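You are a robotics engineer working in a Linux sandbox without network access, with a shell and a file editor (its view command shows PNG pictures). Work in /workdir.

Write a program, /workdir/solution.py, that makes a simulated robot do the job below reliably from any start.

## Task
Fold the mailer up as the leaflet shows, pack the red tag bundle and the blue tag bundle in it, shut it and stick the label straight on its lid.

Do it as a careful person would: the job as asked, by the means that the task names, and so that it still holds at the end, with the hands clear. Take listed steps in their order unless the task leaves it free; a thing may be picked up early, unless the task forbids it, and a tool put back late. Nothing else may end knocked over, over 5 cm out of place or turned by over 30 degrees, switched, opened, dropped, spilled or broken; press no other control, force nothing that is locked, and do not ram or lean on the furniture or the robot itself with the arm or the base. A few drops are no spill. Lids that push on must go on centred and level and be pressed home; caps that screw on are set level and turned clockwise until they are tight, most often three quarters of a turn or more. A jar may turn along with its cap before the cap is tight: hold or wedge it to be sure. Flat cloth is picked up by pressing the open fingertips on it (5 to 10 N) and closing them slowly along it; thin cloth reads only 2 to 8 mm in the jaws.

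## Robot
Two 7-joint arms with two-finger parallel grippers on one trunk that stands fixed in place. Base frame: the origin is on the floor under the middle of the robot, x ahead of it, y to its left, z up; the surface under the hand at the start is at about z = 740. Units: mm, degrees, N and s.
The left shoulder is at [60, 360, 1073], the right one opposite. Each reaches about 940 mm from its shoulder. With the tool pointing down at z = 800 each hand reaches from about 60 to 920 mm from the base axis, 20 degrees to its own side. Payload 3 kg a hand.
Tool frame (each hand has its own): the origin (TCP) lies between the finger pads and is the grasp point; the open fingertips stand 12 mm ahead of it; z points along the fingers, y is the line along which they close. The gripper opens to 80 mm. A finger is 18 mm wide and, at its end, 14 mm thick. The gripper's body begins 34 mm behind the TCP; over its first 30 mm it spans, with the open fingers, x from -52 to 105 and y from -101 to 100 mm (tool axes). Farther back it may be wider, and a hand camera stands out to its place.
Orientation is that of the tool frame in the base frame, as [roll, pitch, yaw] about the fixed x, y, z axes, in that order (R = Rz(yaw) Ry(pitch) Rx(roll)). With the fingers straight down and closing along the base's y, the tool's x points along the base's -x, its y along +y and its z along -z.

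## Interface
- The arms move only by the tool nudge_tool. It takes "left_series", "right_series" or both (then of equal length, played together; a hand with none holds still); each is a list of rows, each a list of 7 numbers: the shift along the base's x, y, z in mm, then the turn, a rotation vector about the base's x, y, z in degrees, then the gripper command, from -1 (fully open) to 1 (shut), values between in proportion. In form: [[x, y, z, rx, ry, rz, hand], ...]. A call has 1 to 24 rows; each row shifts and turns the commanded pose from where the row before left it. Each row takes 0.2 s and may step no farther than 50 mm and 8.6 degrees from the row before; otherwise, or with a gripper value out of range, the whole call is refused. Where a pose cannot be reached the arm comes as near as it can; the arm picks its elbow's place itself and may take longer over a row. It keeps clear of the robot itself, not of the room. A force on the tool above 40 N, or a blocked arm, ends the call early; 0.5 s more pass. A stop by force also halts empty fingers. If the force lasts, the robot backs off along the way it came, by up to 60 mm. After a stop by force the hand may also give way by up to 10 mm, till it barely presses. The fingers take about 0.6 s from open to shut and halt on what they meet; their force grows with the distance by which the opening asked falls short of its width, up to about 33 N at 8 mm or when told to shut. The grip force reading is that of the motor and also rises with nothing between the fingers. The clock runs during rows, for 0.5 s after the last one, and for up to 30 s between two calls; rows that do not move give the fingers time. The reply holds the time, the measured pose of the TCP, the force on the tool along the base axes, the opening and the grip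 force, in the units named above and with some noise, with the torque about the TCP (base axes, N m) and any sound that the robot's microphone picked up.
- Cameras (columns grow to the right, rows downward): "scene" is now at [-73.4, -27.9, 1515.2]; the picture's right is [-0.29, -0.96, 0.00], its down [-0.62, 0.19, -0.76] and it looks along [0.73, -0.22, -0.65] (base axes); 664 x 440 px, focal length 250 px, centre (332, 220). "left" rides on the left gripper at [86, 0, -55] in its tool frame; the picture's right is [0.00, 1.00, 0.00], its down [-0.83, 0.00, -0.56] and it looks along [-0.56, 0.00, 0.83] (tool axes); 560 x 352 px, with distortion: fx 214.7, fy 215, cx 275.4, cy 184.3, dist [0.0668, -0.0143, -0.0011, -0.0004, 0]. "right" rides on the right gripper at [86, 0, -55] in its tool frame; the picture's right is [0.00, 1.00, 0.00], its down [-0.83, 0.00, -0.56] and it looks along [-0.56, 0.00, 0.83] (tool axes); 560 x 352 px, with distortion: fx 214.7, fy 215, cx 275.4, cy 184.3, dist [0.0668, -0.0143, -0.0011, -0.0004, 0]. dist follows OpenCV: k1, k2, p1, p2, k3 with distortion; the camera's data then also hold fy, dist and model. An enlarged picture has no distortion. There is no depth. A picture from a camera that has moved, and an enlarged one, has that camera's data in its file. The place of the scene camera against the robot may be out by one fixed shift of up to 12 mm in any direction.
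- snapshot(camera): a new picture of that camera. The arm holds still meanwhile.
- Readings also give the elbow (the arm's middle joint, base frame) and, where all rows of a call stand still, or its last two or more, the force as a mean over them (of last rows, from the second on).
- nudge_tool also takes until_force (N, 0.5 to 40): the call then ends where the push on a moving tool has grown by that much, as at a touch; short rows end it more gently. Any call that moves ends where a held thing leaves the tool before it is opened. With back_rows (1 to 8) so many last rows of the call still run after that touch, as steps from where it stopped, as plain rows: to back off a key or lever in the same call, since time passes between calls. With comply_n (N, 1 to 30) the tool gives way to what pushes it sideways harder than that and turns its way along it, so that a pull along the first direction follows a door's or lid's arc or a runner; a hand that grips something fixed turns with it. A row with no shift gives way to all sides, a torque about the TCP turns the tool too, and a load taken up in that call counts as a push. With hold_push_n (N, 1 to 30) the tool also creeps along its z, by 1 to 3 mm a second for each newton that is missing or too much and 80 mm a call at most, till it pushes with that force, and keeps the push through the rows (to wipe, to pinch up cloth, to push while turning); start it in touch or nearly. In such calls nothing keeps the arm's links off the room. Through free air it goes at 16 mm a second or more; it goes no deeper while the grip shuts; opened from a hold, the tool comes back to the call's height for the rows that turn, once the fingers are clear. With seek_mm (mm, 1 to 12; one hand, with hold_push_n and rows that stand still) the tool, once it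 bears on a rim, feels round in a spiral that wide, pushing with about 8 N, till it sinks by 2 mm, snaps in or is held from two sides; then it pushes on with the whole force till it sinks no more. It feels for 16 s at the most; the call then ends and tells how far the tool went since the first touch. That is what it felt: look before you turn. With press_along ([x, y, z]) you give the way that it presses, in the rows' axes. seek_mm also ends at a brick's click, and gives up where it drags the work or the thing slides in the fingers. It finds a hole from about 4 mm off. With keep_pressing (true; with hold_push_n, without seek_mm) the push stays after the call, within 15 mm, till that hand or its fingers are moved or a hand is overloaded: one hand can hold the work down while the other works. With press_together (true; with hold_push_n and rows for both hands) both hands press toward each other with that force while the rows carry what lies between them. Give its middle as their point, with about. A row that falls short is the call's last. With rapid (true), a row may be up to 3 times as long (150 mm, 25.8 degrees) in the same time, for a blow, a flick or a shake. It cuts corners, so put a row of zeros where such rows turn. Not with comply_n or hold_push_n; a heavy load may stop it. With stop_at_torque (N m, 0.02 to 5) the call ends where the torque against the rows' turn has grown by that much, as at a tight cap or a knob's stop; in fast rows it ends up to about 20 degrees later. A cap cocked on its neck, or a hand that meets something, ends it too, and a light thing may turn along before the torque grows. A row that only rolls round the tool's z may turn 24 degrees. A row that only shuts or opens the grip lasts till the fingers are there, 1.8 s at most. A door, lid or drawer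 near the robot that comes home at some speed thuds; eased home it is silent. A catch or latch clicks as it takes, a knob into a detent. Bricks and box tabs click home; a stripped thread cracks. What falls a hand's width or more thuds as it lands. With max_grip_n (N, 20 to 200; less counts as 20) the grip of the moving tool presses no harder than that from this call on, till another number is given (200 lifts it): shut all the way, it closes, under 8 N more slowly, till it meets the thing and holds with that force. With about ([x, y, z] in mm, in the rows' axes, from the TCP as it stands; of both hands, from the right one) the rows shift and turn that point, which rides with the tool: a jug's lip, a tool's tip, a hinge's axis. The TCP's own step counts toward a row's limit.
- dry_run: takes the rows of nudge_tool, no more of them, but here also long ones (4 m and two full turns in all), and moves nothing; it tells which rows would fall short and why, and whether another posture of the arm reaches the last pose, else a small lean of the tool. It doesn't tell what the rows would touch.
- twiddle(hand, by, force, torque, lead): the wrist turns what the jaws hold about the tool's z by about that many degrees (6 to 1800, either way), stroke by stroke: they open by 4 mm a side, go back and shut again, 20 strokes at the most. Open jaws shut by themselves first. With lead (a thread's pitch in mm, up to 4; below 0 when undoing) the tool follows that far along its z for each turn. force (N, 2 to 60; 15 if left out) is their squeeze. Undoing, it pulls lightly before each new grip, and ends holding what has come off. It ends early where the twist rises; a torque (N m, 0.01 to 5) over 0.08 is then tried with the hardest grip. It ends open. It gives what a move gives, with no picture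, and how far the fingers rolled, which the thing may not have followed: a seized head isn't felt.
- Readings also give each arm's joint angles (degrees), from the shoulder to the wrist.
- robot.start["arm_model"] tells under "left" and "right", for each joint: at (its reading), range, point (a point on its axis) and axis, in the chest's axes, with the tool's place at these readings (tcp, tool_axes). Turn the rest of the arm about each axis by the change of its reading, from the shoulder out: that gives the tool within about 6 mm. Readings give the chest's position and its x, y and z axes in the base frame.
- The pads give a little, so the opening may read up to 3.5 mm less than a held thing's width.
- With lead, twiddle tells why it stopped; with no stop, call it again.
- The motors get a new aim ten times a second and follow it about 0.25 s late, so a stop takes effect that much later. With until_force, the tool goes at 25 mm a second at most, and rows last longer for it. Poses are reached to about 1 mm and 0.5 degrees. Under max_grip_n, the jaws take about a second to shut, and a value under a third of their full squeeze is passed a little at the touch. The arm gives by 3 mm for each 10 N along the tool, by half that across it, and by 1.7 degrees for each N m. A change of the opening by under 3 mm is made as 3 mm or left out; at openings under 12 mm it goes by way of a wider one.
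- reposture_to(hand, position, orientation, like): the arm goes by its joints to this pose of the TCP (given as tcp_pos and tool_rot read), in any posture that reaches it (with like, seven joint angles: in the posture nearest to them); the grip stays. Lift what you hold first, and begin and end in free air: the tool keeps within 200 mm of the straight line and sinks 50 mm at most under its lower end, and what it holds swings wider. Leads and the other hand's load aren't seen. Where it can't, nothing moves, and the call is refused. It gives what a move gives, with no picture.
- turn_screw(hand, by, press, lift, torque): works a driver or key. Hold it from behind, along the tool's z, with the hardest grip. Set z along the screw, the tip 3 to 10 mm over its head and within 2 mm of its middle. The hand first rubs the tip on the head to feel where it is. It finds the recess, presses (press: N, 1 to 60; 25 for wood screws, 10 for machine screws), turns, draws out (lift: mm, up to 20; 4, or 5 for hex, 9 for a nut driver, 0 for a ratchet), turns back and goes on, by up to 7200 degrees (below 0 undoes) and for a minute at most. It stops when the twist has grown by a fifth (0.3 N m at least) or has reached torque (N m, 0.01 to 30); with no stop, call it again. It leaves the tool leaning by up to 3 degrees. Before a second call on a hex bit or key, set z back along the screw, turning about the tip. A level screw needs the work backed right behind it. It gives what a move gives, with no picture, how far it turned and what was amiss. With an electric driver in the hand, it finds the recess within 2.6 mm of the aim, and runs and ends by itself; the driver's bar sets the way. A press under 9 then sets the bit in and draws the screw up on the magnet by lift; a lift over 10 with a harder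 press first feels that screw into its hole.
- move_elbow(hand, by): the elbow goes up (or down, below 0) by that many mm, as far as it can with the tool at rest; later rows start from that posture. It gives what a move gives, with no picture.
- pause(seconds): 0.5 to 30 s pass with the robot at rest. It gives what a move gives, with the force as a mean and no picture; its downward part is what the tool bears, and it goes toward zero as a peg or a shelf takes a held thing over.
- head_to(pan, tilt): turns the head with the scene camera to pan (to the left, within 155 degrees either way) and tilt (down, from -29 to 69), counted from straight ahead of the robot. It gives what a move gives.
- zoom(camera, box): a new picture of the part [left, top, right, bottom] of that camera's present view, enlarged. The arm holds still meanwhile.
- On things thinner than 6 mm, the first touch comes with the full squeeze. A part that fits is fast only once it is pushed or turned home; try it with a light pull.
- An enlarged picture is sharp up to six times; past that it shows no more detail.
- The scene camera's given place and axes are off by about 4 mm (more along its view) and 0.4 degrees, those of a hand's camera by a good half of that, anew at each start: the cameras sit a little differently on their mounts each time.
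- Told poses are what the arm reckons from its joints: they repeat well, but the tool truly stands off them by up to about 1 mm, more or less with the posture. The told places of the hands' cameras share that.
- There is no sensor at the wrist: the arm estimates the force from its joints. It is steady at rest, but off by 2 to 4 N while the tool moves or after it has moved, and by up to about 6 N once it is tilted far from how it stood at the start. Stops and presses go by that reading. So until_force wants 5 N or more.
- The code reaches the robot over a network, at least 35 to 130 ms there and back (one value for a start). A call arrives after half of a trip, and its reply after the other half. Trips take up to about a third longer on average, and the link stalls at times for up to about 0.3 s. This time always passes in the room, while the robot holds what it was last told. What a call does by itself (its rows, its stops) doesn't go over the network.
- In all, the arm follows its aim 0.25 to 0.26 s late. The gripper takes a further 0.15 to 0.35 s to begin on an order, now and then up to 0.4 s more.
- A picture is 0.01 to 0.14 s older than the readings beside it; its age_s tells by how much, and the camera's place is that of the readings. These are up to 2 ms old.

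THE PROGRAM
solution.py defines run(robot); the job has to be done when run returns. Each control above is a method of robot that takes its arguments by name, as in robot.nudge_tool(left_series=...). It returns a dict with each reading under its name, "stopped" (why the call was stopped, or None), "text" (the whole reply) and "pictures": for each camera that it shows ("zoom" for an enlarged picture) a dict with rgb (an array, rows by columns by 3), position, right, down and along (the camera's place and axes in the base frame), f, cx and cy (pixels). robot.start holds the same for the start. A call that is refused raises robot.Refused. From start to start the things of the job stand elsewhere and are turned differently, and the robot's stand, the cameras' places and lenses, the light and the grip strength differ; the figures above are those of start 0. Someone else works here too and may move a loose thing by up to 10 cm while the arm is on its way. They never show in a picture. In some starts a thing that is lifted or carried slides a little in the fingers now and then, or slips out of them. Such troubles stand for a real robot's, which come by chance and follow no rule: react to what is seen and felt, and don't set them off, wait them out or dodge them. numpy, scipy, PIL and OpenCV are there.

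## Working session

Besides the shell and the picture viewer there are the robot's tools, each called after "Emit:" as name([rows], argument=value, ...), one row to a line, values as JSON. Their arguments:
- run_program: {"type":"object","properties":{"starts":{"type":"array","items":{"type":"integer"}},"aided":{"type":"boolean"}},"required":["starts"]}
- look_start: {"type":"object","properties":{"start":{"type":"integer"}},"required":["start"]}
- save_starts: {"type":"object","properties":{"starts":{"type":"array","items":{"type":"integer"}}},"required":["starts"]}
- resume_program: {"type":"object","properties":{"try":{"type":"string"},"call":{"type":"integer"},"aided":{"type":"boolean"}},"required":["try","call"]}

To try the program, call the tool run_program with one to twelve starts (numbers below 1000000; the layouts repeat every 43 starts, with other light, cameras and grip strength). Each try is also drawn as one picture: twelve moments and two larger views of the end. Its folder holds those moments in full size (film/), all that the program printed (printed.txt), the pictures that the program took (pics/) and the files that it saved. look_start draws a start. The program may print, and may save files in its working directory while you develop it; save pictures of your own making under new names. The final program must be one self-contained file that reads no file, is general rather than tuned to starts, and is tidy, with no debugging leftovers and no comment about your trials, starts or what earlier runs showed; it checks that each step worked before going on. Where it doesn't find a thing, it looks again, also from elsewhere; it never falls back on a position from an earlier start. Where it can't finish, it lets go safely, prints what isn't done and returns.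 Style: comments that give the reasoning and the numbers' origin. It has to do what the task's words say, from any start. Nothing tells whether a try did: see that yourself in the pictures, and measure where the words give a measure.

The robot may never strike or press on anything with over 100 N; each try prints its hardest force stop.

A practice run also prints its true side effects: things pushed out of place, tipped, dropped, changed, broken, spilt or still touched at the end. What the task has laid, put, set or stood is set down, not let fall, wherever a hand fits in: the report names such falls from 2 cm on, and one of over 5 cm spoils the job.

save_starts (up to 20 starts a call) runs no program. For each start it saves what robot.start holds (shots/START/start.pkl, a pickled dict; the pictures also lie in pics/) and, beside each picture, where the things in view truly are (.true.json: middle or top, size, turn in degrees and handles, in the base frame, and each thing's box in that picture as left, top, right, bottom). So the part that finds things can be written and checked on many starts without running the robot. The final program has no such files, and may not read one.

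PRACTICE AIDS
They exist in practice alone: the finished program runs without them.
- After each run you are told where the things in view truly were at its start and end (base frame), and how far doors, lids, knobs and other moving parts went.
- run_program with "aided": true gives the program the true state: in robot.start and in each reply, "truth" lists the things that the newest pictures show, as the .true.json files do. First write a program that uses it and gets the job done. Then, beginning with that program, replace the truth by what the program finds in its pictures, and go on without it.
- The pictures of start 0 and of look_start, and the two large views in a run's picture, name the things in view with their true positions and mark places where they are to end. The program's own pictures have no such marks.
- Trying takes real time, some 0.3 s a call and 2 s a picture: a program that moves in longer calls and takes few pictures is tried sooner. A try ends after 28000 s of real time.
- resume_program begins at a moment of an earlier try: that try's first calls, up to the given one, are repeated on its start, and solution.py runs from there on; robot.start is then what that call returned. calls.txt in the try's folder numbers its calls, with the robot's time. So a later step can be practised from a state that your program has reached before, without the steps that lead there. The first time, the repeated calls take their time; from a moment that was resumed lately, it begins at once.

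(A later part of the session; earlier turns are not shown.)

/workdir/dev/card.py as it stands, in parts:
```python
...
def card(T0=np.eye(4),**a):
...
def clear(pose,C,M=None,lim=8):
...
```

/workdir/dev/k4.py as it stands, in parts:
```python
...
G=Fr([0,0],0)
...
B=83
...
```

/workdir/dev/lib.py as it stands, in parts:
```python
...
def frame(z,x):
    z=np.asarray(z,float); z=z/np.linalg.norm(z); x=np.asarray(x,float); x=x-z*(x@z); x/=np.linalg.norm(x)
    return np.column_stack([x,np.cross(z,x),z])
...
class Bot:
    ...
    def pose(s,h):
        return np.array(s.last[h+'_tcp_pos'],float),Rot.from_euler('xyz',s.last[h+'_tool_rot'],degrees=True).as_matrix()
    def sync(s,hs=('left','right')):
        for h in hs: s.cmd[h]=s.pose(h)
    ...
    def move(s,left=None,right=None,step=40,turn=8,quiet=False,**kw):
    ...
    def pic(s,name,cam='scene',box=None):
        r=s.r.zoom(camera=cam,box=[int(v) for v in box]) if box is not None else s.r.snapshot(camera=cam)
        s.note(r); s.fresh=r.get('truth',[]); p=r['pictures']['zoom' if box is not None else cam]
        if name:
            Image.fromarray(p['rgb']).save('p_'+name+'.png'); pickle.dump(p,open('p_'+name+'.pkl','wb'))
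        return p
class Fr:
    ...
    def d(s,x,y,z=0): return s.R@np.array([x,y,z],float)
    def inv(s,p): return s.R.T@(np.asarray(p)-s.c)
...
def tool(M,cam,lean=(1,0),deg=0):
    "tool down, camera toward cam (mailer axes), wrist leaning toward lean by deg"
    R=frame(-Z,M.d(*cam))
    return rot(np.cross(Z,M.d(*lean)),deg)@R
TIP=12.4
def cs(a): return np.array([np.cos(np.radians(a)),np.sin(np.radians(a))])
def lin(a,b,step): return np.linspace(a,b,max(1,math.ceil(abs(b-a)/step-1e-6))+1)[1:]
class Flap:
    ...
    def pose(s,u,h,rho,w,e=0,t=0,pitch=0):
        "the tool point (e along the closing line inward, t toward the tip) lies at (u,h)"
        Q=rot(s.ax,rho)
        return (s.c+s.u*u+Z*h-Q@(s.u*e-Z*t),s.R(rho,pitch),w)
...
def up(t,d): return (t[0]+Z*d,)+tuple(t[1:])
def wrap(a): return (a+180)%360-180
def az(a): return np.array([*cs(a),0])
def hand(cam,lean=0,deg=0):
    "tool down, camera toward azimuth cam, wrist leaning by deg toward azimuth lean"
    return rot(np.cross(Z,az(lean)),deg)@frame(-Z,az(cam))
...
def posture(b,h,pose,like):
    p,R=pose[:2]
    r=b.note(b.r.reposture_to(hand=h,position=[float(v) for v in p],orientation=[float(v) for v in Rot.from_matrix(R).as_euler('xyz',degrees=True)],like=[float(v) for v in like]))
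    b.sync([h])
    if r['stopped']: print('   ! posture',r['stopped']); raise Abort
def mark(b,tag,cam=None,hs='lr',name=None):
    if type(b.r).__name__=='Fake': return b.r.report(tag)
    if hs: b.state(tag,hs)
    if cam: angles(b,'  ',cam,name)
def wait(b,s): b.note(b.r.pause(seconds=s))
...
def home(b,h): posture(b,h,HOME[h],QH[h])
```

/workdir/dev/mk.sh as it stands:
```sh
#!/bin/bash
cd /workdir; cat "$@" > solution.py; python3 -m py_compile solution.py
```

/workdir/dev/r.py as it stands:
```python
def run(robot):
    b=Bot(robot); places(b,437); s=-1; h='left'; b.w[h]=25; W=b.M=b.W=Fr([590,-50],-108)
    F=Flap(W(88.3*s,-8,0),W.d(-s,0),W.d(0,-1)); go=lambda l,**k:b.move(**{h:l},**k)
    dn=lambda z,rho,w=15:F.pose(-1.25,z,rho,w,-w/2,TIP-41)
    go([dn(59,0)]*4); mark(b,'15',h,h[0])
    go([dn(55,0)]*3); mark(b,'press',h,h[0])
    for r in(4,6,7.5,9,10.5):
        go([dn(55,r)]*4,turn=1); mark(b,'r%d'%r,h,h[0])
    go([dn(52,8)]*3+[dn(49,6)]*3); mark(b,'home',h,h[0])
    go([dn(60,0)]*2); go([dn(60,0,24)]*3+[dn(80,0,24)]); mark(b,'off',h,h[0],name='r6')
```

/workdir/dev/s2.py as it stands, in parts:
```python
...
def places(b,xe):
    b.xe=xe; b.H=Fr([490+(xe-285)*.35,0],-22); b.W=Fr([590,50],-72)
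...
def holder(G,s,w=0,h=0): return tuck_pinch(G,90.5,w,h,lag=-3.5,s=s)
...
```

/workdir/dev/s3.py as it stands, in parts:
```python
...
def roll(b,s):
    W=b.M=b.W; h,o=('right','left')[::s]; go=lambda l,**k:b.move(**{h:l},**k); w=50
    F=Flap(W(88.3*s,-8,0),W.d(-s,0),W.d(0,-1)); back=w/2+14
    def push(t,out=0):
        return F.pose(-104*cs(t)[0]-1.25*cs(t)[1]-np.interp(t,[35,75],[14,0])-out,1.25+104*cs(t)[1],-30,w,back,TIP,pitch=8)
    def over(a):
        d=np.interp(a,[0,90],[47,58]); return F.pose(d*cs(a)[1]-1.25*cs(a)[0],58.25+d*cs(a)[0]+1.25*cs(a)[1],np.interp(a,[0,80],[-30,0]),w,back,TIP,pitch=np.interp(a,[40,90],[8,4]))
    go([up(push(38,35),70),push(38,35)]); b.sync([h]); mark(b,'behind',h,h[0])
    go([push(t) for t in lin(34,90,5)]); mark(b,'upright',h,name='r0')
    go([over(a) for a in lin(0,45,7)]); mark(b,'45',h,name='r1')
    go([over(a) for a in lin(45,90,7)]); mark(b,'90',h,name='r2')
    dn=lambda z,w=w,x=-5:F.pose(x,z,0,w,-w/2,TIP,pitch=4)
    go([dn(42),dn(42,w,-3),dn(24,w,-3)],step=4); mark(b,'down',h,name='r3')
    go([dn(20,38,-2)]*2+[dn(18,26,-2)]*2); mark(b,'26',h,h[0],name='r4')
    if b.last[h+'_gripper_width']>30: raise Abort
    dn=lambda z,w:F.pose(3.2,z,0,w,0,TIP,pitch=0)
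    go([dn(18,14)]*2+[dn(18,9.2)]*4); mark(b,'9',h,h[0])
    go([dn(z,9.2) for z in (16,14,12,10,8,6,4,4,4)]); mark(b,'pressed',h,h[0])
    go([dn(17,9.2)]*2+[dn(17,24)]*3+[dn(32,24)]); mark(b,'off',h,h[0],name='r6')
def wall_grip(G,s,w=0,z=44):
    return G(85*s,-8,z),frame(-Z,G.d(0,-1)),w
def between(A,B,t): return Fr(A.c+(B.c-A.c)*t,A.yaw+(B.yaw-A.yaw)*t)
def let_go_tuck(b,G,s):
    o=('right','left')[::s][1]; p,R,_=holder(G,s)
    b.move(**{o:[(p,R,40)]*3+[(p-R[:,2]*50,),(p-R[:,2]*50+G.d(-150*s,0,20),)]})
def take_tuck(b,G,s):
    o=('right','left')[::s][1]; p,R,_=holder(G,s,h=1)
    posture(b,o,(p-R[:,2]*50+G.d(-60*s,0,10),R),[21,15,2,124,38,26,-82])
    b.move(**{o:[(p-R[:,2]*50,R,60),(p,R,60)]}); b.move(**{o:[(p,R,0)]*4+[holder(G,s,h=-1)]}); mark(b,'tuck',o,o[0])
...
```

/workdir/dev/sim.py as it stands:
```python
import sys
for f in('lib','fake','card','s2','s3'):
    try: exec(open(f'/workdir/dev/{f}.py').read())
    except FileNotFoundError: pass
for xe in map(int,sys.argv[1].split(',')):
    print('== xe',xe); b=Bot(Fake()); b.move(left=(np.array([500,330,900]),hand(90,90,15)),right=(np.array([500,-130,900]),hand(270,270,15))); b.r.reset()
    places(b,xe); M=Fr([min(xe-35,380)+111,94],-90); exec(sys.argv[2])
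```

Emit:
resume_program(try="078_start9", call=199, aided=true)

```text
start 9: the program ran to its end; ended at 361 s after 20 calls; force stops 0; side effects: order box flap is still touched; picture: runs/079_start9/film.png
truly, at the start (base frame, mm): mailer middle [561.0, -145.0, 741.0], turned -88.0 degrees; red tag bundle middle [630.0, 182.0, 748.0], turned -117.0 degrees; mailer inside top [565.0, -145.0, 743.0], turned -88.0 degrees; blue tag bundle middle [755.0, 134.0, 748.0], turned -159.0 degrees; label middle [728.0, -439.0, 815.0], turned -119.0 degrees; mailer right back ear middle [646.0, -251.0, 741.0], turned to 0.0 degrees (shut 90.0, open 0.0); mailer right wall top middle [566.0, -294.0, 741.0], turned to 0.0 degrees (shut 90.0, open 0.0); mailer right inner wall middle [567.0, -326.0, 741.0], turned to 0.0 degrees (shut 90.0, open 0.0); mailer right outer wall middle [565.0, -262.0, 741.0], turned to -0.0 degrees (shut 90.0, open 0.0); mailer right lid wing middle [728.0, -238.0, 741.0], turned to 0.0 degrees (shut 90.0, open 0.0); mailer right front ear middle [483.0, -257.0, 741.0], turned to -0.0 degrees (shut 90.0, open 0.0); mailer back wall middle [644.0, -143.0, 741.0], turned to -0.0 degrees (shut 90.0, open 0.0); label feeder middle [764.0, -458.0, 777.0], turned -119.0 degrees; mailer lid middle [724.0, -140.0, 741.0], turned to -0.0 degrees (shut 90.0, open 0.0); mailer left inner wall middle [555.0, 35.0, 741.0], turned to 0.0 degrees (shut 90.0, open 0.0); mailer front wall middle [479.0, -148.0, 741.0], turned to 0.0 degrees (shut 90.0, open 0.0)
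truly, at the end (base frame, mm): mailer middle [592.0, -52.0, 742.0], turned -108.0 degrees; red tag bundle middle [491.0, 378.0, 748.0], turned 90.0 degrees; mailer inside top [596.0, -53.0, 743.0], turned -108.0 degrees; blue tag bundle middle [490.0, 488.0, 748.0], turned 90.0 degrees; label middle [728.0, -439.0, 815.0], turned -119.0 degrees; mailer left wall top middle [618.0, 29.0, 799.0], turned to 87.9 degrees (shut 90.0, open 0.0); mailer left inner wall middle [617.0, 25.0, 771.0], turned to 91.3 degrees (shut 90.0, open 0.0); mailer left outer wall middle [619.0, 32.0, 770.0], turned to 89.5 degrees (shut 90.0, open 0.0); mailer left front ear middle [589.0, 38.0, 769.0], turned to 89.5 degrees (shut 90.0, open 0.0); mailer left back ear middle [647.0, 20.0, 769.0], turned to 89.5 degrees (shut 90.0, open 0.0); mailer tuck flap middle [637.0, -66.0, 928.0], turned to 0.8 degrees (shut 90.0, open 0.0); mailer left lid wing middle [671.0, 25.0, 852.0], turned to -1.4 degrees (shut 90.0, open 0.0); mailer front wall middle [541.0, -36.0, 770.0], turned to 89.4 degrees (shut 90.0, open 0.0); mailer right lid wing middle [612.0, -161.0, 852.0], turned to -1.4 degrees (shut 90.0, open 0.0); mailer back wall middle [644.0, -69.0, 770.0], turned to 90.0 degrees (shut 90.0, open 0.0); mailer lid middle [641.0, -68.0, 851.0], turned to 2.9 degrees (shut 90.0, open 0.0)
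truly, parts that move: mailer right back ear turns from 90 (shut) to 0 (open) degrees: 0 at the start, 0 to 0 on the way, 0 at the end; mailer right wall top turns from 90 (shut) to 0 (open) degrees: 0 at the start, 0 to 88.4 on the way, 87.2 at the end; mailer right inner wall turns from 90 (shut) to 0 (open) degrees: 0 at the start, 0 to 92.1 on the way, 92.1 at the end; mailer right outer wall turns from 90 (shut) to 0 (open) degrees: -0 at the start, -0 to 90 on the way, 89.5 at the end; mailer right lid wing turns from 90 (shut) to 0 (open) degrees: 0 at the start, -1.4 to 0 on the way, -1.4 at the end; mailer right front ear turns from 90 (shut) to 0 (open) degrees: -0 at the start, -0 to 89.5 on the way, 89.5 at the end; mailer back wall turns from 90 (shut) to 0 (open) degrees: -0 at the start, -0 to 90 on the way, 90 at the end; mailer lid turns from 90 (shut) to 0 (open) degrees: -0 at the start, -0 to 5.4 on the way, 2.9 at the end
15 l -82.2,-8.0,30.9 e-0.1,0.0,0.5 F-1.7,1.7,3.8 w16.6 g12
   BW=89 FW=88 LBE=90 LFE=90 LIW=95 LLW=-1.4 LOW=90 LWT=75 L=3.5 RLW=-1.4 TF=0.8 @592,-51,741 y-108 t0
press l -82.1,-7.8,30.8 e-0.1,0.2,4.4 F-1.9,-3.6,11.8 w16.3 g12
   BW=89 FW=88 LBE=90 LFE=90 LIW=96 LLW=-1.4 LOW=90 LWT=74 L=3.8 RLW=-1.4 @592,-51,741 y-108 t0
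   ! ['heard: click, click', 'stopped in row 7 (left hand): the held thing left the tool; the commanded pose is now the measured one']
r4 l -84.1,-7.7,26.9 e-0.1,0.3,1.0 F1.7,0.7,3.6 w15.0 g0
   BW=90 FW=89 LBE=90 LFE=90 LIW=99 LLW=-1.4 LOW=90 LWT=80 L=3.5 RLW=-1.4 @592,-53,742 y-108 t0
r6 l -85.1,-7.8,27.2 e0.0,0.2,1.4 F1.3,0.1,3.4 w15.0 g0
   BW=90 FW=89 LBE=90 LFE=90 LIW=99 LLW=-1.4 LOW=90 LWT=80 L=3.2 RLW=-1.4 TF=0.7 @592,-52,742 y-108 t0
r7 l -85.8,-7.0,27.0 e-0.0,1.0,1.3 F1.1,-1.4,4.7 w15.1 g1
   BW=90 FW=89 LBE=90 LFE=90 LIW=99 LLW=-1.4 LOW=90 LWT=81 L=3.4 RLW=-1.4 @593,-52,742 y-108 t0
r9 l -86.2,-7.2,27.0 e0.4,0.8,1.4 F1.7,0.1,4.9 w15.4 g1
   BW=90 FW=89 LBE=90 LFE=90 LIW=99 LLW=-1.4 LOW=90 LWT=82 L=3.1 RLW=-1.4 TF=0.7 @592,-52,742 y-108 t0
r10 l -86.3,-7.5,27.0 e1.1,0.5,1.5 F3.3,1.9,3.6 w15.4 g2
   BW=90 FW=89 LBE=90 LFE=90 LIW=99 LLW=-1.4 LOW=90 LWT=82 L=2.8 RLW=-1.4 TF=0.9 @592,-51,742 y-108 t0
home l -83.7,-6.8,25.6 e1.4,1.2,5.8 F3.4,-3.8,14.5 w15.0 g0
   BW=90 FW=89 LBE=90 LFE=90 LIW=92 LLW=-1.4 LOW=90 LWT=88 L=2.9 RLW=-1.4 TF=1.0 @592,-52,742 y-108 t0
off l -78.5,-8.3,50.7 e-0.9,-0.3,-0.7 F0.1,0.3,1.4 w24.0 g0
   BW=90 FW=89 LBE=90 LFE=90 LIW=91 LLW=-1.4 LOW=90 LWT=88 L=2.9 RLW=-1.4 TF=0.8 @592,-52,742 y-108 t0
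```

```bash
cd /workdir; python3 - <<'E'
s=open('dev/s3.py').read()
a=s.index("    dn=lambda z,w:F.pose(3.2"); z=s.index("def wall_grip")
s=s[:a]+'''    dn=lambda z,rho,w=15:F.pose(-1.25,z,rho,w,-w/2,TIP-41)
    go([dn(59,0)]*4); go([dn(55,0)]*2+[dn(55,6.5)]*2,turn=1); mark(b,'rolled',h,h[0])
    go([dn(z,5) for z in(53,51,49,47,47,47)]); mark(b,'pressed',h,h[0])
    go([dn(60,3)]*2+[dn(61,3,24)]*3+[wall_grip(W,s,24)]); mark(b,'off',h,h[0],name='r6')
'''+s[z:]
s=s.replace("def wall_grip(G,s,w=0,z=44):\n    return G(85*s,-8,z)","def wall_grip(G,s,w=0,z=44,y=-8):\n    return G(85*s,y,z)")
open('dev/s3.py','w').write(s)
E
cat > dev/s4.py <<'E'
def pack(b,G):
    b.M=G; R2=frame(-Z,G.d(0,-1)); OFF=12; ZG=19
    for n,x in(('red tag bundle',32),('blue tag bundle',-32)):
        if b.T: t=b.T[n]
        else: t=dict(centre=[b.xe+52,380 if x>0 else 490],yaw=90)
        a=90+wrap(2*(t['yaw']-90))/2; R=hand(a); p=np.array([*t['centre'][:2],740+ZG])+az(a)*OFF
        b.move(left=[(p+Z*130,R,70),(p,R,70)]); b.move(left=[(p,R,0)]*5,max_grip_n=20); mark(b,'grip',hs='l')
        q=lambda z,y=0:G(x,3-OFF+y,z)
        b.move(left=[(p+Z*110,),(G(-150,-110,120),R2),(q(100,-30),),(q(90),),(q(40),)]); b.move(left=[(q(27.5),)]*2+[(q(27.5),R2,48)]*3,step=5); mark(b,'put',hs='l')
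        b.move(left=[(q(90),),(q(110,-40),),(G(-150,-110,130),)],max_grip_n=200); mark(b,'packed','left',name='pack')
def wing_pose(G,s,th,w,r=47,p=20,yaw=0,dx=0,dy=0):
    "front finger's tip rolls on the wing's outer face"
    c,n=np.array([cs(th)[0],-cs(th)[1]]),np.array([cs(th)[1],cs(th)[0]])
    e,r=(w/2+14,r) if th<=90 else (w/2,r-14)
    x,y=np.array([77+dx,50+dy])+r*c+1.25*n+[9*cs(p)[1],0]
    R=frame(G.d(-s*cs(p)[0],0,-cs(p)[1]),Z)
    return G(s*x,y+e,120)-R[:,2]*TIP,R,w
def wing(b,G,s,p=25):
    b.M=G; h='right' if s>0 else 'left'; go=lambda l,**k:b.move(**{h:l},**k)
    at=lambda th,w=50,**k:wing_pose(G,s,th,w,p=p,**k)
    q,R,w=at(-15,20,r=45); out=(q+G.d(45*s,0,0),R,w)
    posture(b,h,up(out,30),[5,45,-10,100,80,70,-20]); go([out,at(-15,20,r=45)]); b.sync([h]); mark(b,'behind',h,name='w0')
    go([at(t,np.interp(t,[0,70],[20,48]),r=np.interp(t,[0,90],[43,47])) for t in lin(-15,90,8)]); mark(b,'90',h,name='w1')
    go([at(t,np.interp(t,[90,125,156],[48,34,16])) for t in lin(90,156,8)]); mark(b,'156',h,name='w2'); wait(b,2)
    go([at(t,np.interp(t,[90,125,156],[48,34,16])) for t in lin(156,91,10)]+[(at(91,48)[0]+G.d(60*s,0,0),)]); mark(b,'wing',h,name='w3')
def anchor(G,s,z,lean=30,w=56):
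    R=tool(G,(s,0),(s,0),lean)
    return G(85.5*s,0,z)-R[:,2]*TIP-R[:,0]*0,R,w
def corner(G,s,phi,th,a=34,b=34,x=-5,lean=8):
    "the fingertips' inner edges bear on the lid and on the tuck"
    dL=np.array([-cs(phi)[0],cs(phi)[1]]); dT=np.array([-cs(phi-th)[0],cs(phi-th)[1]]); n=lambda d:np.array([d[1],-d[0]])
    C=np.array([54,58.25])+104.6*dL; P1=C-a*dL+1.25*n(dL); P2=C+b*dT+1.25*n(dT); m=(P1+P2)/2; d=P1-P2
    rho=np.degrees(np.arctan2(d[1],d[0])); F=Flap(G(x*s,0,0),G.d(0,-1),G.d(-s,0))
    return F.pose(-m[0],m[1],rho,np.linalg.norm(d),0,TIP+9*np.tan(np.radians(lean)),pitch=lean)
def lid_push(G,s,phi,r=146,w=68,x=-5,lean=8):
    F=Flap(G(x*s,54,58.25),G.d(0,-1),G.d(-s,0))
    return F.pose(r*cs(phi)[0]-1.25*cs(phi)[1],r*cs(phi)[1]+1.25*cs(phi)[0],0,w,w/2+14,TIP+9*np.tan(np.radians(lean)),pitch=lean)
def close(b,G,s=1):
    b.M=G; h,o=('right','left')[::s]; go=lambda l,**k:b.move(**{o:l},**k); hold=lambda l,**k:b.move(**{h:l},**k)
    posture(b,h,anchor(G,s,130),[10,40,10,110,20,60,-60]); hold([anchor(G,s,68)]*2); b.sync([h]); hold([anchor(G,s,55)]*2,step=3); mark(b,'anchor',h)
    p,R,_=holder(G,s); go([(p,R,40)]*3+[(p-R[:,2]*45,),up(lid_push(G,s,97),35),lid_push(G,s,97)]); mark(b,'behind',o)
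    go([lid_push(G,s,t,r=np.interp(t,[0,40],[152,146])) for t in lin(97,40,5)]); mark(b,'40',h,name='c0')
    go([lid_push(G,s,t,r=np.interp(t,[0,40],[152,146])) for t in lin(40,2,5)]); mark(b,'2',h,name='c1')
    way=[(2,15),(3,30),(5,45),(8,60),(13,72),(20,84),(27,95),(33,105),(35,113)]
    for phi,th in way: go([corner(G,s,phi,th)]*2,step=10); mark(b,'%d,%d'%(phi,th),h,name='v%d'%th)
    go([corner(G,s,t,113) for t in lin(35,23,3)]); mark(b,'in',h,name='c2')
E
sed -i "s/'s2','s3'/'s2','s3','s4'/" dev/sim.py
cat > dev/k6.py <<'E'
for f in('lib','card','s2','s3','s4'): exec(open(f'/workdir/dev/{f}.py').read())
W=Fr([0,0],0); s=1; B=dict(F=89,B=90,ber=90,fer=90,bel=90,fel=90,tr=90,tl=90,ir=90,il=90,ol=90); B['or']=90
for t in(-15,0,30,60,90,110,130,156):
    P=wing_pose(W,s,t,np.interp(t,[0,70,90,125,156],[20,48,48,34,16]),p=25,r=np.interp(t,[0,90],[43,47])); print(t,W.inv(P[0]),clear(P,card(L=3.5,wr=max(t,0),wl=90,**B),W,12))
for L in(3,45,90): print('anchor',clear(anchor(W,s,59.5),card(L=L,wr=90,wl=90,**B),W,15))
for t in(87,60,30,2): print('push',t,W.inv(lid_push(W,s,t)[0]),clear(lid_push(W,s,t),card(L=90-t,wr=90,wl=90,**B),W,15))
for phi,th in [(2,15),(5,45),(8,60),(13,72),(20,84),(27,95),(35,113),(23,113)]:
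    P=corner(W,s,phi,th); print(phi,th,W.inv(P[0]),round(P[2]),clear(P,card(L=90-phi,T=th,wr=90,wl=90,**B),W,12))
for x in(32,-32): print('pack',clear((W(x,-9,27.5),frame(-Z,-Y),48),card(L=3.5,**B),W,15))
E
python3 dev/k6.py
for G in "Fr([590,50],-72)" "Fr([540,0],-90)" "Fr([590,-50],-108)"; do V=1 python3 dev/sim.py 437 "G=$G; posture(b,'right',(np.array([500,-300,950]),hand(180)),QH['right']); b.r.reset(); take_tuck(b,G,1); wing(b,G,1); close(b,G)" | awk 'NR<9||NR%4==0'; done
```

```text
-15 [133.3  86.3 125.2] f-1/wr=9
0 [135.   75.2 125.2] f-1/wr=-1
30 [131.1  58.9 125.2] f-1/wr=1
60 [116.   47.1 125.2] f-1/wr=0
90 [ 93.3  41.  125.2] f-1/wr=0
110 [ 81.9  38.6 125.2] f-1/wr=-0 f+1/L=7 f+1/wr=7
130 [ 71.8  39.5 125.2] f-1/wr=-0 f+1/L=3 f+1/wr=4 body/L=12
156 [ 62.4  43.4 125.2] f+1/L=-0 f-1/wr=0 f+1/wr=0 body/L=3 body/T=6 body/wr=7 cam/T=8
anchor box/wr=-7 f+1/or=-2 f-1/or=-2 f+1/tr=-2 f-1/tr=-2 f-1/wr=-1 f+1/ir=2 f-1/ir=2 f+1/fer=2 f-1/ber=2 body/L=3 body/wr=4 f-1/L=9 f-1/B=11 f+1/F=12
anchor box/T=-3 box/L=-3 f+1/or=-2 f-1/or=-2 f+1/tr=-2 f-1/tr=-2 f-1/wr=-0 f-1/L=1 f+1/ir=2 f-1/ir=2 f+1/fer=2 f-1/ber=2 box/wr=2 f+1/wr=3 body/L=3 body/wr=4 f-1/B=11 f+1/F=12
anchor f+1/or=-2 f-1/or=-2 f+1/tr=-2 f-1/tr=-2 f+1/ir=2 f-1/ir=2 f+1/fer=2 f-1/ber=2 f+1/L=4 f-1/L=4 f-1/wr=4 f+1/wr=5 f+1/T=10 f-1/B=11 f+1/F=12
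push 87 [ -5.   95.6 217.8] f-1/T=-2
push 60 [ -5.   30.1 199. ] f-1/T=0
push 30 [ -5.  -23.8 146. ] f-1/T=0
push 2 [ -5.  -43.9  78.3] f-1/T=0 f+1/L=3
2 15 [ -5.  -51.5  72.3] 68 f+1/L=0 f-1/T=0
5 45 [ -5.  -50.7  69.1] 64 f-1/T=0 f+1/L=1
8 60 [ -5.  -48.7  70.7] 60 f-1/T=0 f+1/L=1
13 72 [ -5.  -45.8  76.9] 56 f-1/T=0 f+1/L=1 f-1/F=10
20 84 [ -5.  -41.2  86.5] 52 f-1/T=0 f+1/L=1 f-1/F=7
27 95 [ -5.  -35.5  95.8] 48 f-1/T=0 f+1/L=1
35 113 [ -5.  -26.6 105.2] 40 f-1/T=0 f+1/L=1
23 113 [ -5.  -34.6  87.4] 40 f-1/F=-2 f-1/T=0 f+1/L=1
pack f-1/ir=-1 f-1/tr=-1 body/or=2 body/tr=2 body/ir=2 wrist/T=2 body/fer=4 f-1/fer=5 wrist/L=5 wrist/wr=6 f-1/or=6 box/L=6 body/ber=7 f-1/ber=8 body/il=11 body/tl=11 f+1/base=13 f-1/base=13 body/F=14 body/fel=15
pack f+1/il=-1 f+1/tl=-1 body/ol=2 body/tl=2 body/il=2 wrist/T=2 body/fel=4 f+1/fel=5 wrist/L=5 wrist/wl=6 f+1/ol=6 box/L=6 body/bel=7 f+1/bel=8 body/ir=11 body/tr=11 f+1/base=13 f-1/base=13 body/F=14 body/fer=15
== xe 437
tuck       gap  272 hand/hand     L  26@4 R  28@4 low 238 wall 109 e0 [21,15,2,124,38,26,-82] [-3,-7,11,146,2,40,6]
behind     gap  167 cam/cam       L  31@8 R  28@4 low 130 wall 106 e0 [21,15,2,124,38,26,-82] [17,55,-8,75,73,82,50]
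90         gap  122 cam/cam       L  31@8 R  45@2 low 130 wall 135 e0 [21,15,2,124,38,26,-82] [21,47,-7,90,75,77,45]
156        gap   92 cam/cam       L  31@8 R  52@2 low 130 wall 135 e0 [21,15,2,124,38,26,-82] [23,47,-6,90,76,75,46]
wing       gap   94 cam/cam       L  31@8 R  51@2 low 130 wall 135 e0 [21,15,2,124,38,26,-82] [17,48,-9,88,72,82,44]
anchor     gap  120 finger/cam    L  31@8 R  40@8 low 130 wall 135 e0 [21,15,2,124,38,26,-82] [2,42,25,106,24,35,-107]
behind     gap   98 hand/wrist    L  31@8 R  40@8 low 131 wall 135 e0 [25,30,-4,95,11,51,-57] [2,42,25,106,24,35,-107]
3,30       gap   51 cam/hand      L  14@8 R  40@8 low 131 wall 135 e0 [47,28,-12,130,3,9,-38] [2,42,25,106,24,35,-107]
20,84      gap   52 cam/hand      L   6@8 R  40@8 low 131 wall 135 e0 [64,30,-29,132,-3,2,-29] [2,42,25,106,24,35,-107]
in         gap   52 cam/hand      L   6@8 R  40@8 low 131 wall 135 e0 [82,40,-46,134,-4,-6,-20] [2,42,25,106,24,35,-107]
== xe 437
tuck       gap  231 cam/hand      L  26@4 R  28@4 low 238 wall 109 e0 [23,16,5,122,37,32,-93] [-3,-7,11,146,2,40,6]
behind     gap  167 cam/cam       L  37@8 R  28@4 low 130 wall 104 e0 [23,16,5,122,37,32,-93] [13,33,-6,114,84,68,36]
90         gap  122 cam/cam       L  37@8 R  52@4 low 130 wall 135 e0 [23,16,5,122,37,32,-93] [17,28,-4,122,89,63,33]
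156        gap   92 cam/cam       L  37@8 R  52@4 low 130 wall 135 e0 [23,16,5,122,37,32,-93] [19,30,-2,120,91,61,34]
wing       gap   94 cam/cam       L  37@8 R  50@4 low 130 wall 134 e0 [23,16,5,122,37,32,-93] [13,28,-7,124,84,68,32]
anchor     gap  115 hand/wrist    L  37@8 R  24@8 low 130 wall 134 e0 [23,16,5,122,37,32,-93] [2,29,25,129,53,19,-117]
behind     gap   82 hand/wrist    L  37@8 R  24@8 low 131 wall 135 e0 [30,31,-1,93,9,52,-66] [2,29,25,129,53,19,-117]
3,30       gap   51 cam/hand      L  11@8 R  24@8 low 131 wall 135 e0 [46,26,-6,134,5,6,-54] [2,29,25,129,53,19,-117]
20,84      gap   52 cam/hand      L   9@8 R  24@8 low 131 wall 135 e0 [63,27,-21,137,1,-4,-48] [2,29,25,129,53,19,-117]
in         gap   52 cam/hand      L   9@8 R  24@8 low 131 wall 135 e0 [80,35,-37,139,4,-16,-43] [2,29,25,129,53,19,-117]
== xe 437
tuck       gap  198 cam/hand      L  26@4 R  28@4 low 238 wall 109 e0 [22,32,7,96,28,47,-99] [-3,-7,11,146,2,40,6]
behind     gap  167 cam/cam       L  52@8 R  28@4 low 130 wall  59 e0 [22,32,7,96,28,47,-99] [9,28,-7,123,96,61,33]
90         gap  122 cam/cam       L  52@8 R  45@4 low 130 wall 104 e0 [22,32,7,96,28,47,-99] [13,25,-3,128,103,57,30]
156        gap   92 cam/cam       L  52@8 R  46@4 low 130 wall 135 e0 [22,32,7,96,28,47,-99] [14,27,-2,125,105,54,31]
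wing       gap   94 cam/cam       L  52@8 R  42@4 low 130 wall  99 e0 [22,32,7,96,28,47,-99] [9,22,-7,132,98,61,28]
anchor     gap  115 hand/wrist    L  52@8 R  18@8 low 130 wall  99 e0 [22,32,7,96,28,47,-99] [0,28,25,130,68,13,-117]
behind     gap   82 hand/wrist    L  48@2 R  18@8 low 131 wall 135 e0 [33,51,0,58,8,69,-78] [0,28,25,130,68,13,-117]
3,30       gap   51 cam/hand      L  18@8 R  18@8 low 131 wall 135 e0 [38,32,1,121,11,13,-80] [0,28,25,130,68,13,-117]
20,84      gap   52 cam/hand      L   6@8 R  18@8 low 131 wall 135 e0 [42,32,-2,124,10,1,-79] [0,28,25,130,68,13,-117]
in         gap   52 cam/hand      L   5@8 R  18@8 low 131 wall 135 e0 [46,35,-6,127,10,-15,-78] [0,28,25,130,68,13,-117]
```

```bash
cd /workdir; V=1 python3 dev/sim.py 437 "front_wall(b,M); back_wall(b)" | tail -22 | cut -c1-140; python3 - <<'E'
import json,glob
o=[]
for s in range(43):
    T={}
    for f in glob.glob(f'/workdir/shots/{s}/pics/*.true.json'):
        for t in json.load(open(f))['things']: T[t['name']]=t
    f=T.get('label feeder'); l=T.get('label')
    o.append((s,f and f['centre'][:2],f and f['yaw'],l and [round(a-b) for a,b in zip(l['centre'][:2],f['centre'][:2])]))
for x in sorted(o,key=lambda x:-x[1][1] if x[1] else 0): print(*x,end=' | ')
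E
```

```text
80         gap  268 hand/flange   L  55@4 R  33@2 low 106 wall 113 e0 [-71,6,60,119,-10,93,-6] [2,43,41,118,-64,36,-1]
turned     gap  290 hand/flange   L  55@4 R  34@8 low 129 wall  28 e0 [-71,6,60,119,-10,93,-6] [-27,52,52,119,-64,34,-91]
ready      gap  263 finger/hand   L  55@4 R  39@8 low 129 wall  28 e0 [5,17,-12,114,51,80,-50] [-27,52,52,119,-64,34,-91]
pinch      gap  183 finger/hand   L  59@4 R  39@8 low 113 wall  28 e0 [5,34,-7,115,61,72,-63] [-27,52,52,119,-64,34,-91]
tip        gap  171 finger/hand   L  59@4 R  32@8 low 113 wall  19 e0 [5,34,-7,115,61,72,-63] [-21,47,54,123,-61,43,-84]
top        gap  113 finger/hand   L  59@4 R  45@2 low 113 wall  60 e0 [5,34,-7,115,61,72,-63] [-12,54,51,112,-60,46,-83]
top158     gap  111 finger/hand   L  59@4 R  45@2 low 113 wall  90 e0 [5,34,-7,115,61,72,-63] [-11,54,51,112,-61,46,-83]
top164     gap  110 finger/hand   L  59@4 R  44@2 low 109 wall  92 e0 [5,34,-7,115,61,72,-63] [-11,55,50,111,-61,46,-83]
top170     gap  108 finger/hand   L  59@4 R  44@2 low 105 wall  94 e0 [5,34,-7,115,61,72,-63] [-10,55,50,111,-61,46,-83]
waited     gap  999               L 999@0 R 999@0 low 999 wall 999 e0 [5,34,-7,115,61,72,-63] [-10,55,50,111,-61,46,-83]
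sprung     gap  110 finger/hand   L  59@4 R  44@2 low 110 wall  42 e0 [5,34,-7,115,61,72,-63] [-24,51,52,116,-61,41,-92]
pinch      gap  193 finger/hand   L  59@4 R  46@8 low 113 wall  42 e0 [5,34,-7,115,61,72,-63] [-24,51,52,116,-61,41,-92]
55         gap  139 finger/hand   L  46@4 R  46@8 low 123 wall  42 e0 [19,14,-7,128,51,51,-46] [-24,51,52,116,-61,41,-92]
carried    gap   30 hand/flange   L  48@4 R  42@8 low 132 wall  44 e0 [30,19,-8,115,10,43,-56] [-10,47,45,114,-56,39,-37]
eased      gap   49 hand/flange   L  59@8 R  44@8 low 132 wall 102 e0 [25,27,-7,101,15,55,-62] [-10,47,45,114,-56,39,-37]
free       gap   62 hand/flange   L  60@8 R  44@8 low 131 wall  92 e0 [25,27,-7,101,15,55,-62] [-14,42,50,116,-52,42,-39]
flap       gap   76 hand/flange   L  60@8 R  43@2 low  95 wall  54 e0 [25,27,-7,101,15,55,-62] [-17,56,42,102,-53,44,-55]
over       gap  133 cam/flange    L  19@8 R  43@2 low  95 wall  65 e0 [74,17,-33,139,-98,26,61] [-17,56,42,102,-53,44,-55]
back       gap  133 cam/flange    L  19@8 R  43@2 low  95 wall  65 e0 [33,19,-10,114,11,44,-57] [-17,56,42,102,-53,44,-55]
loose      gap  140 cam/flange    L  31@8 R  43@2 low  95 wall  65 e0 [23,15,0,124,39,26,-83] [-17,56,42,102,-53,44,-55]
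held       gap  161 cam/flange    L  31@8 R  43@2 low  95 wall  65 e0 [23,15,0,124,39,26,-83] [-17,56,42,102,-53,44,-55]
flap off   gap  160 cam/flange    L  31@8 R  45@2 low 113 wall  51 e0 [23,15,0,124,39,26,-83] [-25,42,54,106,-42,54,-60]Traceback (most recent call last):
  File "<stdin>", line 8, in <module>
TypeError: 'NoneType' object is not subscriptable
```

```bash
cd /workdir; python3 - <<'E'
s=open('dev/s4.py').read()
s=s.replace("OFF=12; ZG=19","OFF=30; ZG=19").replace("('red tag bundle',32),('blue tag bundle',-32)","('red tag bundle',30),('blue tag bundle',-30)").replace("(q(27.5),R2,48)","(q(27.5),R2,45)")
s=s.replace("(q(100,-30),),(q(90),),(q(40),)","(q(100,-60),),(q(82,-40),),(q(82),),(q(40),)").replace("[(q(90),),(q(110,-40),),","[(q(80),),(q(100,-60),),")
a=s.index("def anchor"); z=s.index("def corner")
s=s[:a]+'''def anchor(G,s,z,lean=42,w=56):
    R=tool(G,(s,0),(s,0),lean)
    return G(89.6*s,0,z)-R[:,2]*TIP,R,w
'''+s[z:]
s=s.replace("a=34,b=34,x=-5,lean=8","a=45,b=32,x=-5,lean=15").replace("w=68,x=-5,lean=8","w=68,x=-5,lean=15")
s=s.replace("    p,R,_=holder(G,s); go([(p,R,40)]*3+[(p-R[:,2]*45,),up(lid_push(G,s,97),35),lid_push(G,s,97)]); mark(b,'behind',o)",
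"    posture(b,o,up(lid_push(G,s,97),45),[25,30,-4,95,11,51,-57]); go([lid_push(G,s,97)]); mark(b,'behind',o)")
s=s.replace("hold([anchor(G,s,68)]*2); b.sync([h]); hold([anchor(G,s,55)]*2,step=3)","hold([anchor(G,s,68)]*2); b.sync([h]); hold([anchor(G,s,54)]*2,step=3)")
open('dev/s4.py','w').write(s)
E
python3 dev/k6.py | grep -v '^-\?[0-9]* \[' | cut -c1-200
for G in "Fr([590,-50],-108)" "Fr([630,-50],-108)" "Fr([630,0],-120)"; do V=1 python3 dev/sim.py 437 "G=$G; posture(b,'right',(np.array([500,-300,950]),hand(180)),QH['right']); b.r.reset(); close(b,G,-1)" | awk 'NR<4||NR%3==0'; done; tail -2 runs/079_start9/calls.txt
```

```text
anchor f+1/or=1 f-1/or=1 f+1/tr=1 f-1/tr=1 f+1/fer=4 f-1/ber=4 f-1/wr=5 f+1/ir=5 f-1/ir=5 box/wr=11 f-1/B=11 f-1/L=12 f+1/F=12
anchor f+1/or=1 f-1/or=1 f+1/tr=1 f-1/tr=1 f+1/fer=4 f-1/ber=4 f-1/wr=5 f+1/ir=5 f-1/ir=5 f-1/L=5 f+1/wr=6 f-1/B=11 box/L=12 f+1/F=12 box/wr=15
anchor f+1/or=1 f-1/or=1 f+1/tr=1 f-1/tr=1 f+1/fer=4 f-1/ber=4 f+1/ir=5 f-1/ir=5 f+1/L=8 f-1/L=8 f-1/wr=8 f+1/wr=9 f-1/B=11 f+1/F=12 f+1/T=14
push 87 [ -5.   95.6 218.9] f-1/T=-2
push 60 [ -5.   30.1 200.1] f-1/T=0
push 30 [ -5.  -23.8 147.1] f-1/T=1
push 2 [ -5.  -43.9  79.4] f-1/T=1 f+1/L=4
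2 15 [ -5.  -44.9  73.5] 77 f+1/L=1 f-1/T=1
5 45 [ -5.  -43.9  70.6] 72 f+1/L=1 f-1/T=1
8 60 [ -5.  -41.8  72.3] 68 f+1/L=1 f-1/T=1
13 72 [ -5.  -38.8  78.2] 64 f+1/L=1 f-1/T=1 f-1/F=9
20 84 [ -5.  -34.   87.2] 60 f+1/L=1 f-1/T=1 f-1/F=8
27 95 [ -5.  -28.1  96. ] 55 f+1/L=1 f-1/T=1
35 113 [ -5.  -18.9 105. ] 46 f-1/T=1 f+1/L=1 body/T=9 body/L=9 f-1/L=11
23 113 [ -5.  -27.   88.8] 46 f-1/T=1 f+1/L=1 f-1/F=4 body/T=9 body/L=9 f-1/L=11
pack f-1/ir=-1 f-1/tr=-1 body/or=2 body/tr=2 body/ir=2 wrist/T=2 body/fer=4 f-1/fer=5 wrist/L=5 wrist/wr=6 f-1/or=6 box/L=6 body/ber=7 f-1/ber=8 body/il=11 body/tl=11 f+1/base=13 f-1/base=13 body/F=14
pack f+1/il=-1 f+1/tl=-1 body/ol=2 body/tl=2 body/il=2 wrist/T=2 body/fel=4 f+1/fel=5 wrist/L=5 wrist/wl=6 f+1/ol=6 box/L=6 body/bel=7 f+1/bel=8 body/ir=11 body/tr=11 f+1/base=13 f-1/base=13 body/F=14
== xe 437
anchor     gap  265 cam/hand      L  26@4 R  28@4 low 112 wall 109 e0 [-5,46,29,105,35,40,-119] [-3,-7,11,146,2,40,6]
behind     gap  130 wrist/hand    L  45@8 R  28@4 low 112 wall 109 e0 [-5,46,29,105,35,40,-119] [22,28,-2,99,18,45,-63]
2,15       gap   78 cam/cam       L  45@8 R  15@8 low 112 wall 135 e0 [-5,46,29,105,35,40,-119] [31,28,4,128,24,10,-61]
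8,60       gap   79 hand/cam      L  45@8 R   8@8 low 112 wall 135 e0 [-5,46,29,105,35,40,-119] [45,30,-8,132,19,-3,-55]
27,95      gap   79 cam/cam       L  45@8 R  10@8 low 112 wall 135 e0 [-5,46,29,105,35,40,-119] [37,26,-3,129,20,7,-58]
in         gap   79 cam/cam       L  45@8 R   5@8 low 112 wall 135 e0 [-5,46,29,105,35,40,-119] [49,29,-14,132,16,-4,-52]
== xe 437
anchor     gap  283 cam/hand      L  26@4 R  28@4 low 112 wall 109 e0 [-4,51,28,95,30,44,-116] [-3,-7,11,146,2,40,6]
behind     gap  130 hand/finger   L  48@2 R  28@4 low 112 wall 109 e0 [-4,51,28,95,30,44,-116] [21,35,-2,88,17,49,-63]
2,15       gap   78 cam/cam       L  48@2 R  19@8 low 112 wall 135 e0 [-4,51,28,95,30,44,-116] [30,31,3,121,22,14,-61]
8,60       gap   79 hand/cam      L  48@2 R   5@8 low 112 wall 135 e0 [-4,51,28,95,30,44,-116] [42,33,-8,125,17,0,-55]
27,95      gap   79 cam/cam       L  48@2 R  13@8 low 112 wall 135 e0 [-4,51,28,95,30,44,-116] [35,30,-3,122,18,11,-58]
in         gap   79 cam/cam       L  48@2 R   6@8 low 112 wall 135 e0 [-4,51,28,95,30,44,-116] [45,32,-12,125,14,-1,-53]
== xe 437
anchor     gap  328 cam/hand      L  26@4 R  28@4 low 112 wall 109 e0 [-5,54,25,85,23,59,-121] [-3,-7,11,146,2,40,6]
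behind     gap  127 wrist/hand    L  45@2 R  28@4 low 112 wall 109 e0 [-5,54,25,85,23,59,-121] [26,34,-4,91,16,45,-48]
2,15       gap   78 cam/cam       L  45@2 R  20@8 low 112 wall 135 e0 [-5,54,25,85,23,59,-121] [40,35,-3,115,15,15,-37]
8,60       gap   79 hand/cam      L  45@2 R  12@8 low 112 wall 135 e0 [-5,54,25,85,23,59,-121] [56,38,-19,118,8,7,-27]
27,95      gap   79 cam/cam       L  45@2 R  17@8 low 112 wall 135 e0 [-5,54,25,85,23,59,-121] [46,34,-11,116,10,13,-33]
in         gap   79 cam/cam       L  45@2 R  12@8 low 112 wall 135 e0 [-5,54,25,85,23,59,-121] [59,37,-24,118,4,7,-24]
218 360.8 s nudge_tool
219 360.9 s snapshot
```

```bash
cd /workdir; cat > dev/r.py <<'E'
def run(robot):
    b=Bot(robot); places(b,437); G=b.M=b.W=Fr([591,-51],-108)
    b.move(left=[(wall_grip(G,-1,40,85)[0],),(G(-170,-30,130),)])
    wing(b,G,-1); b.move(left=(G(-220,-20,200),)); let_go_tuck(b,G,-1); home(b,'right'); home(b,'left'); b.pic(None)
    pack(b,G); take_tuck(b,G,1); wing(b,G,1); b.move(right=(G(220,-20,200),)); let_go_tuck(b,G,1); mark(b,'free','scene',name='free')
E
python3 dev/sim.py 437 "G=Fr([591,-51],-108); home(b,'right'); home(b,'left'); b.r.reset(); pack(b,G); take_tuck(b,G,1); wing(b,G,1)"
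dev/mk.sh dev/lib.py dev/s2.py dev/s3.py dev/s4.py dev/r.py
```

```text
== xe 437
grip       gap  479 elbow/elbow   L  14@8 R  27@4 low 102 wall  90 e0
put        gap  155 flange/hand   L  20@8 R  27@4 low 111 wall  90 e0
grip       gap  353 hand/hand     L  18@8 R  27@4 low 102 wall  90 e0
```

Emit:
resume_program(try="079_start9", call=219, aided=true)

```text
start 9: the program ran to its end; ended at 450 s after 46 calls; force stops 0; side effects: none; picture: runs/080_start9/film.png
truly, at the start (base frame, mm): mailer middle [561.0, -145.0, 741.0], turned -88.0 degrees; red tag bundle middle [630.0, 182.0, 748.0], turned -117.0 degrees; mailer inside top [565.0, -145.0, 743.0], turned -88.0 degrees; blue tag bundle middle [755.0, 134.0, 748.0], turned -159.0 degrees; label middle [728.0, -439.0, 815.0], turned -119.0 degrees; mailer right back ear middle [646.0, -251.0, 741.0], turned to 0.0 degrees (shut 90.0, open 0.0); mailer right wall top middle [566.0, -294.0, 741.0], turned to 0.0 degrees (shut 90.0, open 0.0); mailer right inner wall middle [567.0, -326.0, 741.0], turned to 0.0 degrees (shut 90.0, open 0.0); mailer right outer wall middle [565.0, -262.0, 741.0], turned to -0.0 degrees (shut 90.0, open 0.0); mailer right lid wing middle [728.0, -238.0, 741.0], turned to 0.0 degrees (shut 90.0, open 0.0); mailer right front ear middle [483.0, -257.0, 741.0], turned to -0.0 degrees (shut 90.0, open 0.0); mailer back wall middle [644.0, -143.0, 741.0], turned to -0.0 degrees (shut 90.0, open 0.0); label feeder middle [764.0, -458.0, 777.0], turned -119.0 degrees; mailer lid middle [724.0, -140.0, 741.0], turned to -0.0 degrees (shut 90.0, open 0.0); mailer left inner wall middle [555.0, 35.0, 741.0], turned to 0.0 degrees (shut 90.0, open 0.0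); mailer front wall middle [479.0, -148.0, 741.0], turned to 0.0 degrees (shut 90.0, open 0.0)
truly, at the end (base frame, mm): mailer middle [594.0, -51.0, 741.0], turned -109.0 degrees; red tag bundle middle [585.0, -82.0, 751.0], turned 161.0 degrees; mailer inside top [598.0, -52.0, 743.0], turned -109.0 degrees; blue tag bundle middle [602.0, -24.0, 751.0], turned 161.0 degrees; label middle [728.0, -439.0, 815.0], turned -119.0 degrees; mailer right lid wing middle [599.0, -134.0, 851.0], turned to 90.8 degrees (shut 90.0, open 0.0); mailer right wall top middle [567.0, -132.0, 799.0], turned to 87.1 degrees (shut 90.0, open 0.0); mailer left lid wing middle [648.0, 13.0, 851.0], turned to 88.2 degrees (shut 90.0, open 0.0); mailer right outer wall middle [566.0, -135.0, 770.0], turned to 89.5 degrees (shut 90.0, open 0.0); mailer right front ear middle [538.0, -122.0, 769.0], turned to 89.5 degrees (shut 90.0, open 0.0); mailer right inner wall middle [569.0, -128.0, 771.0], turned to 92.2 degrees (shut 90.0, open 0.0); mailer tuck flap middle [640.0, -66.0, 928.0], turned to 0.2 degrees (shut 90.0, open 0.0); mailer lid middle [643.0, -68.0, 851.0], turned to 2.0 degrees (shut 90.0, open 0.0); mailer left wall top middle [622.0, 30.0, 799.0], turned to 87.9 degrees (shut 90.0, open 0.0); mailer left outer wall middle [623.0, 33.0, 770.0], turned to 89.5 degrees (shut 90.0, open 0.0); mailer left back ear middle [650.0, 20.0, 768.0], turned to 89.5 degrees (shut 90.0, open 0.0)
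truly, parts that move: mailer right back ear turns from 90 (shut) to 0 (open) degrees: 0 at the start, 0 to 89.5 on the way, 89.5 at the end; mailer right wall top turns from 90 (shut) to 0 (open) degrees: 0 at the start, 0 to 87.2 on the way, 87.1 at the end; mailer right inner wall turns from 90 (shut) to 0 (open) degrees: 0 at the start, 0 to 92.2 on the way, 92.2 at the end; mailer right outer wall turns from 90 (shut) to 0 (open) degrees: -0 at the start, -0 to 89.5 on the way, 89.5 at the end; mailer right lid wing turns from 90 (shut) to 0 (open) degrees: 0 at the start, -1.4 to 156.8 on the way, 90.8 at the end; mailer right front ear turns from 90 (shut) to 0 (open) degrees: -0 at the start, -0 to 89.5 on the way, 89.5 at the end; mailer back wall turns from 90 (shut) to 0 (open) degrees: -0 at the start, -0 to 90.8 on the way, 90.5 at the end; mailer lid turns from 90 (shut) to 0 (open) degrees: -0 at the start, -0.2 to 3.8 on the way, 2 at the end
88,-52,742 y-107 t0
156 l -62.5,44.1,125.0 e-0.1,0.7,-0.2 F-4.1,-0.2,-1.4 w13.4 g1 | r 51.4,48.0,204.1 e0.2,-0.3,0.3 F2.3,-0.1,0.1 w2.8 g40
   BW=90 FW=89 LBE=90 LIW=91 LLW=160 LOW=90 LWT=88 RLW=-1.4 RWT=87 TF=2.6 @587,-52,742 y-107 t0
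wing l -151.8,41.5,124.4 e1.0,0.6,-0.8 F-1.0,-1.1,0.4 w47.4 g0 | r 51.3,48.8,203.7 e0.2,0.5,-0.1 F2.4,2.4,0.8 w2.8 g40
   BW=90 LBE=90 LIW=91 LLW=88 LOW=90 LWT=88 L=2.5 RBE=90 RLW=-1.4 RWT=87 TF=0.9 @592,-52,742 y-108 t0
grip l -405.2,-236.2,18.5 e0.5,0.8,-0.5 F-0.6,0.3,0.0 w38.8 g19
put l 31.0,-25.7,26.5 e1.0,1.3,-1.0 F-0.2,0.8,-0.6 w44.8 g0
packed l -149.1,-109.8,129.4 e0.9,0.2,-0.6 F0.3,0.2,1.6 w44.8 g0 | r 340.8,-16.2,289.8 e-0.3,0.2,-0.1 F-0.2,1.0,-0.2 w39.8 g0
   BW=90 FW=89 LBE=90 LFE=90 LIW=91 LLW=88 LOW=90 LWT=88 L=2.5 RWT=87 @592,-53,741 y-108 t0
grip l -508.7,-271.4,18.3 e1.2,0.5,-0.7 F1.0,0.9,1.9 w38.8 g19
put l -29.4,-26.3,26.6 e0.6,0.7,-0.9 F-0.3,-1.7,1.2 w44.8 g0
packed l -149.3,-109.5,129.7 e0.7,0.5,-0.3 F0.3,0.3,-1.0 w44.8 g0 | r 340.9,-16.2,290.0 e-0.2,0.2,0.1 F2.0,0.0,0.2 w39.8 g0
   BW=90 FW=89 LBE=90 LFE=90 LIW=91 LLW=88 LOW=90 LWT=88 L=2.2 RWT=87 @594,-52,741 y-109 t0
tuck l -49.8,50.1,204.4 e0.2,0.3,2.3 F0.1,-0.8,4.3 w2.8 g40
   BW=90 FW=89 LBE=90 LIW=91 LLW=88 LOW=90 LWT=88 L=2.5 RLW=-1.4 RWT=87 TF=0.8 @594,-53,741 y-108 t0
behind l -50.0,50.4,204.3 e-0.0,0.6,2.2 F0.2,-0.2,4.9 w2.8 g40 | r 135.6,86.1,125.3 e0.0,0.0,0.0 F-1.4,2.7,-0.7 w19.8 g0
   BW=90 LIW=91 LLW=88 LWT=88 L=2.3 RFE=90 RIW=92 RLW=-1.4 ROW=90 RWT=87 TF=1.2 @594,-53,741 y-108 t0
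90 l -50.2,50.3,204.4 e-0.2,0.6,2.3 F-0.1,-0.0,5.0 w2.8 g40 | r 93.2,40.2,125.0 e-0.1,-0.8,-0.2 F1.1,2.0,0.6 w46.9 g0
   BW=90 FW=89 LLW=88 LWT=88 L=2.1 RFE=90 RIW=92 RLW=92 ROW=90 RWT=87 TF=1.0 @594,-52,741 y-108 t0
   ! ['stopped in row 9 (right hand): the held thing left the tool; the commanded pose is now the measured one']
156 l -51.7,49.5,204.3 e0.2,-0.2,0.0 F-2.4,-2.7,0.5 w2.8 g40 | r 63.1,44.3,125.7 e0.7,0.8,0.5 F1.2,5.1,3.0 w14.9 g3
   BW=91 FW=90 LLW=88 LWT=88 RFE=90 RIW=92 RLW=157 ROW=90 RWT=87 TF=2.0 @590,-49,741 y-109 t0
wing l -51.7,50.0,204.3 e0.2,0.3,0.0 F-1.2,0.8,-0.4 w2.8 g40 | r 153.5,40.3,125.0 e0.7,-0.7,-0.2 F-1.9,2.7,-0.3 w48.0 g0
   BW=91 LBE=90 LLW=88 LWT=88 L=1.4 RFE=90 RIW=92 RLW=91 ROW=90 RWT=87 TF=1.5 @593,-50,742 y-109 t0
free l -220.6,46.8,268.4 e0.6,0.2,0.0 F-0.7,0.7,-0.6 w39.8 g0 | r 220.3,-20.2,199.4 e0.3,-0.2,-0.6 F-1.7,2.5,0.2 w48.0 g0
   LBE=90 LLW=88 LOW=90 LWT=88 L=2.0 RFE=90 RIW=92 RLW=91 ROW=90 RWT=87 @594,-51,741 y-109 t0
```

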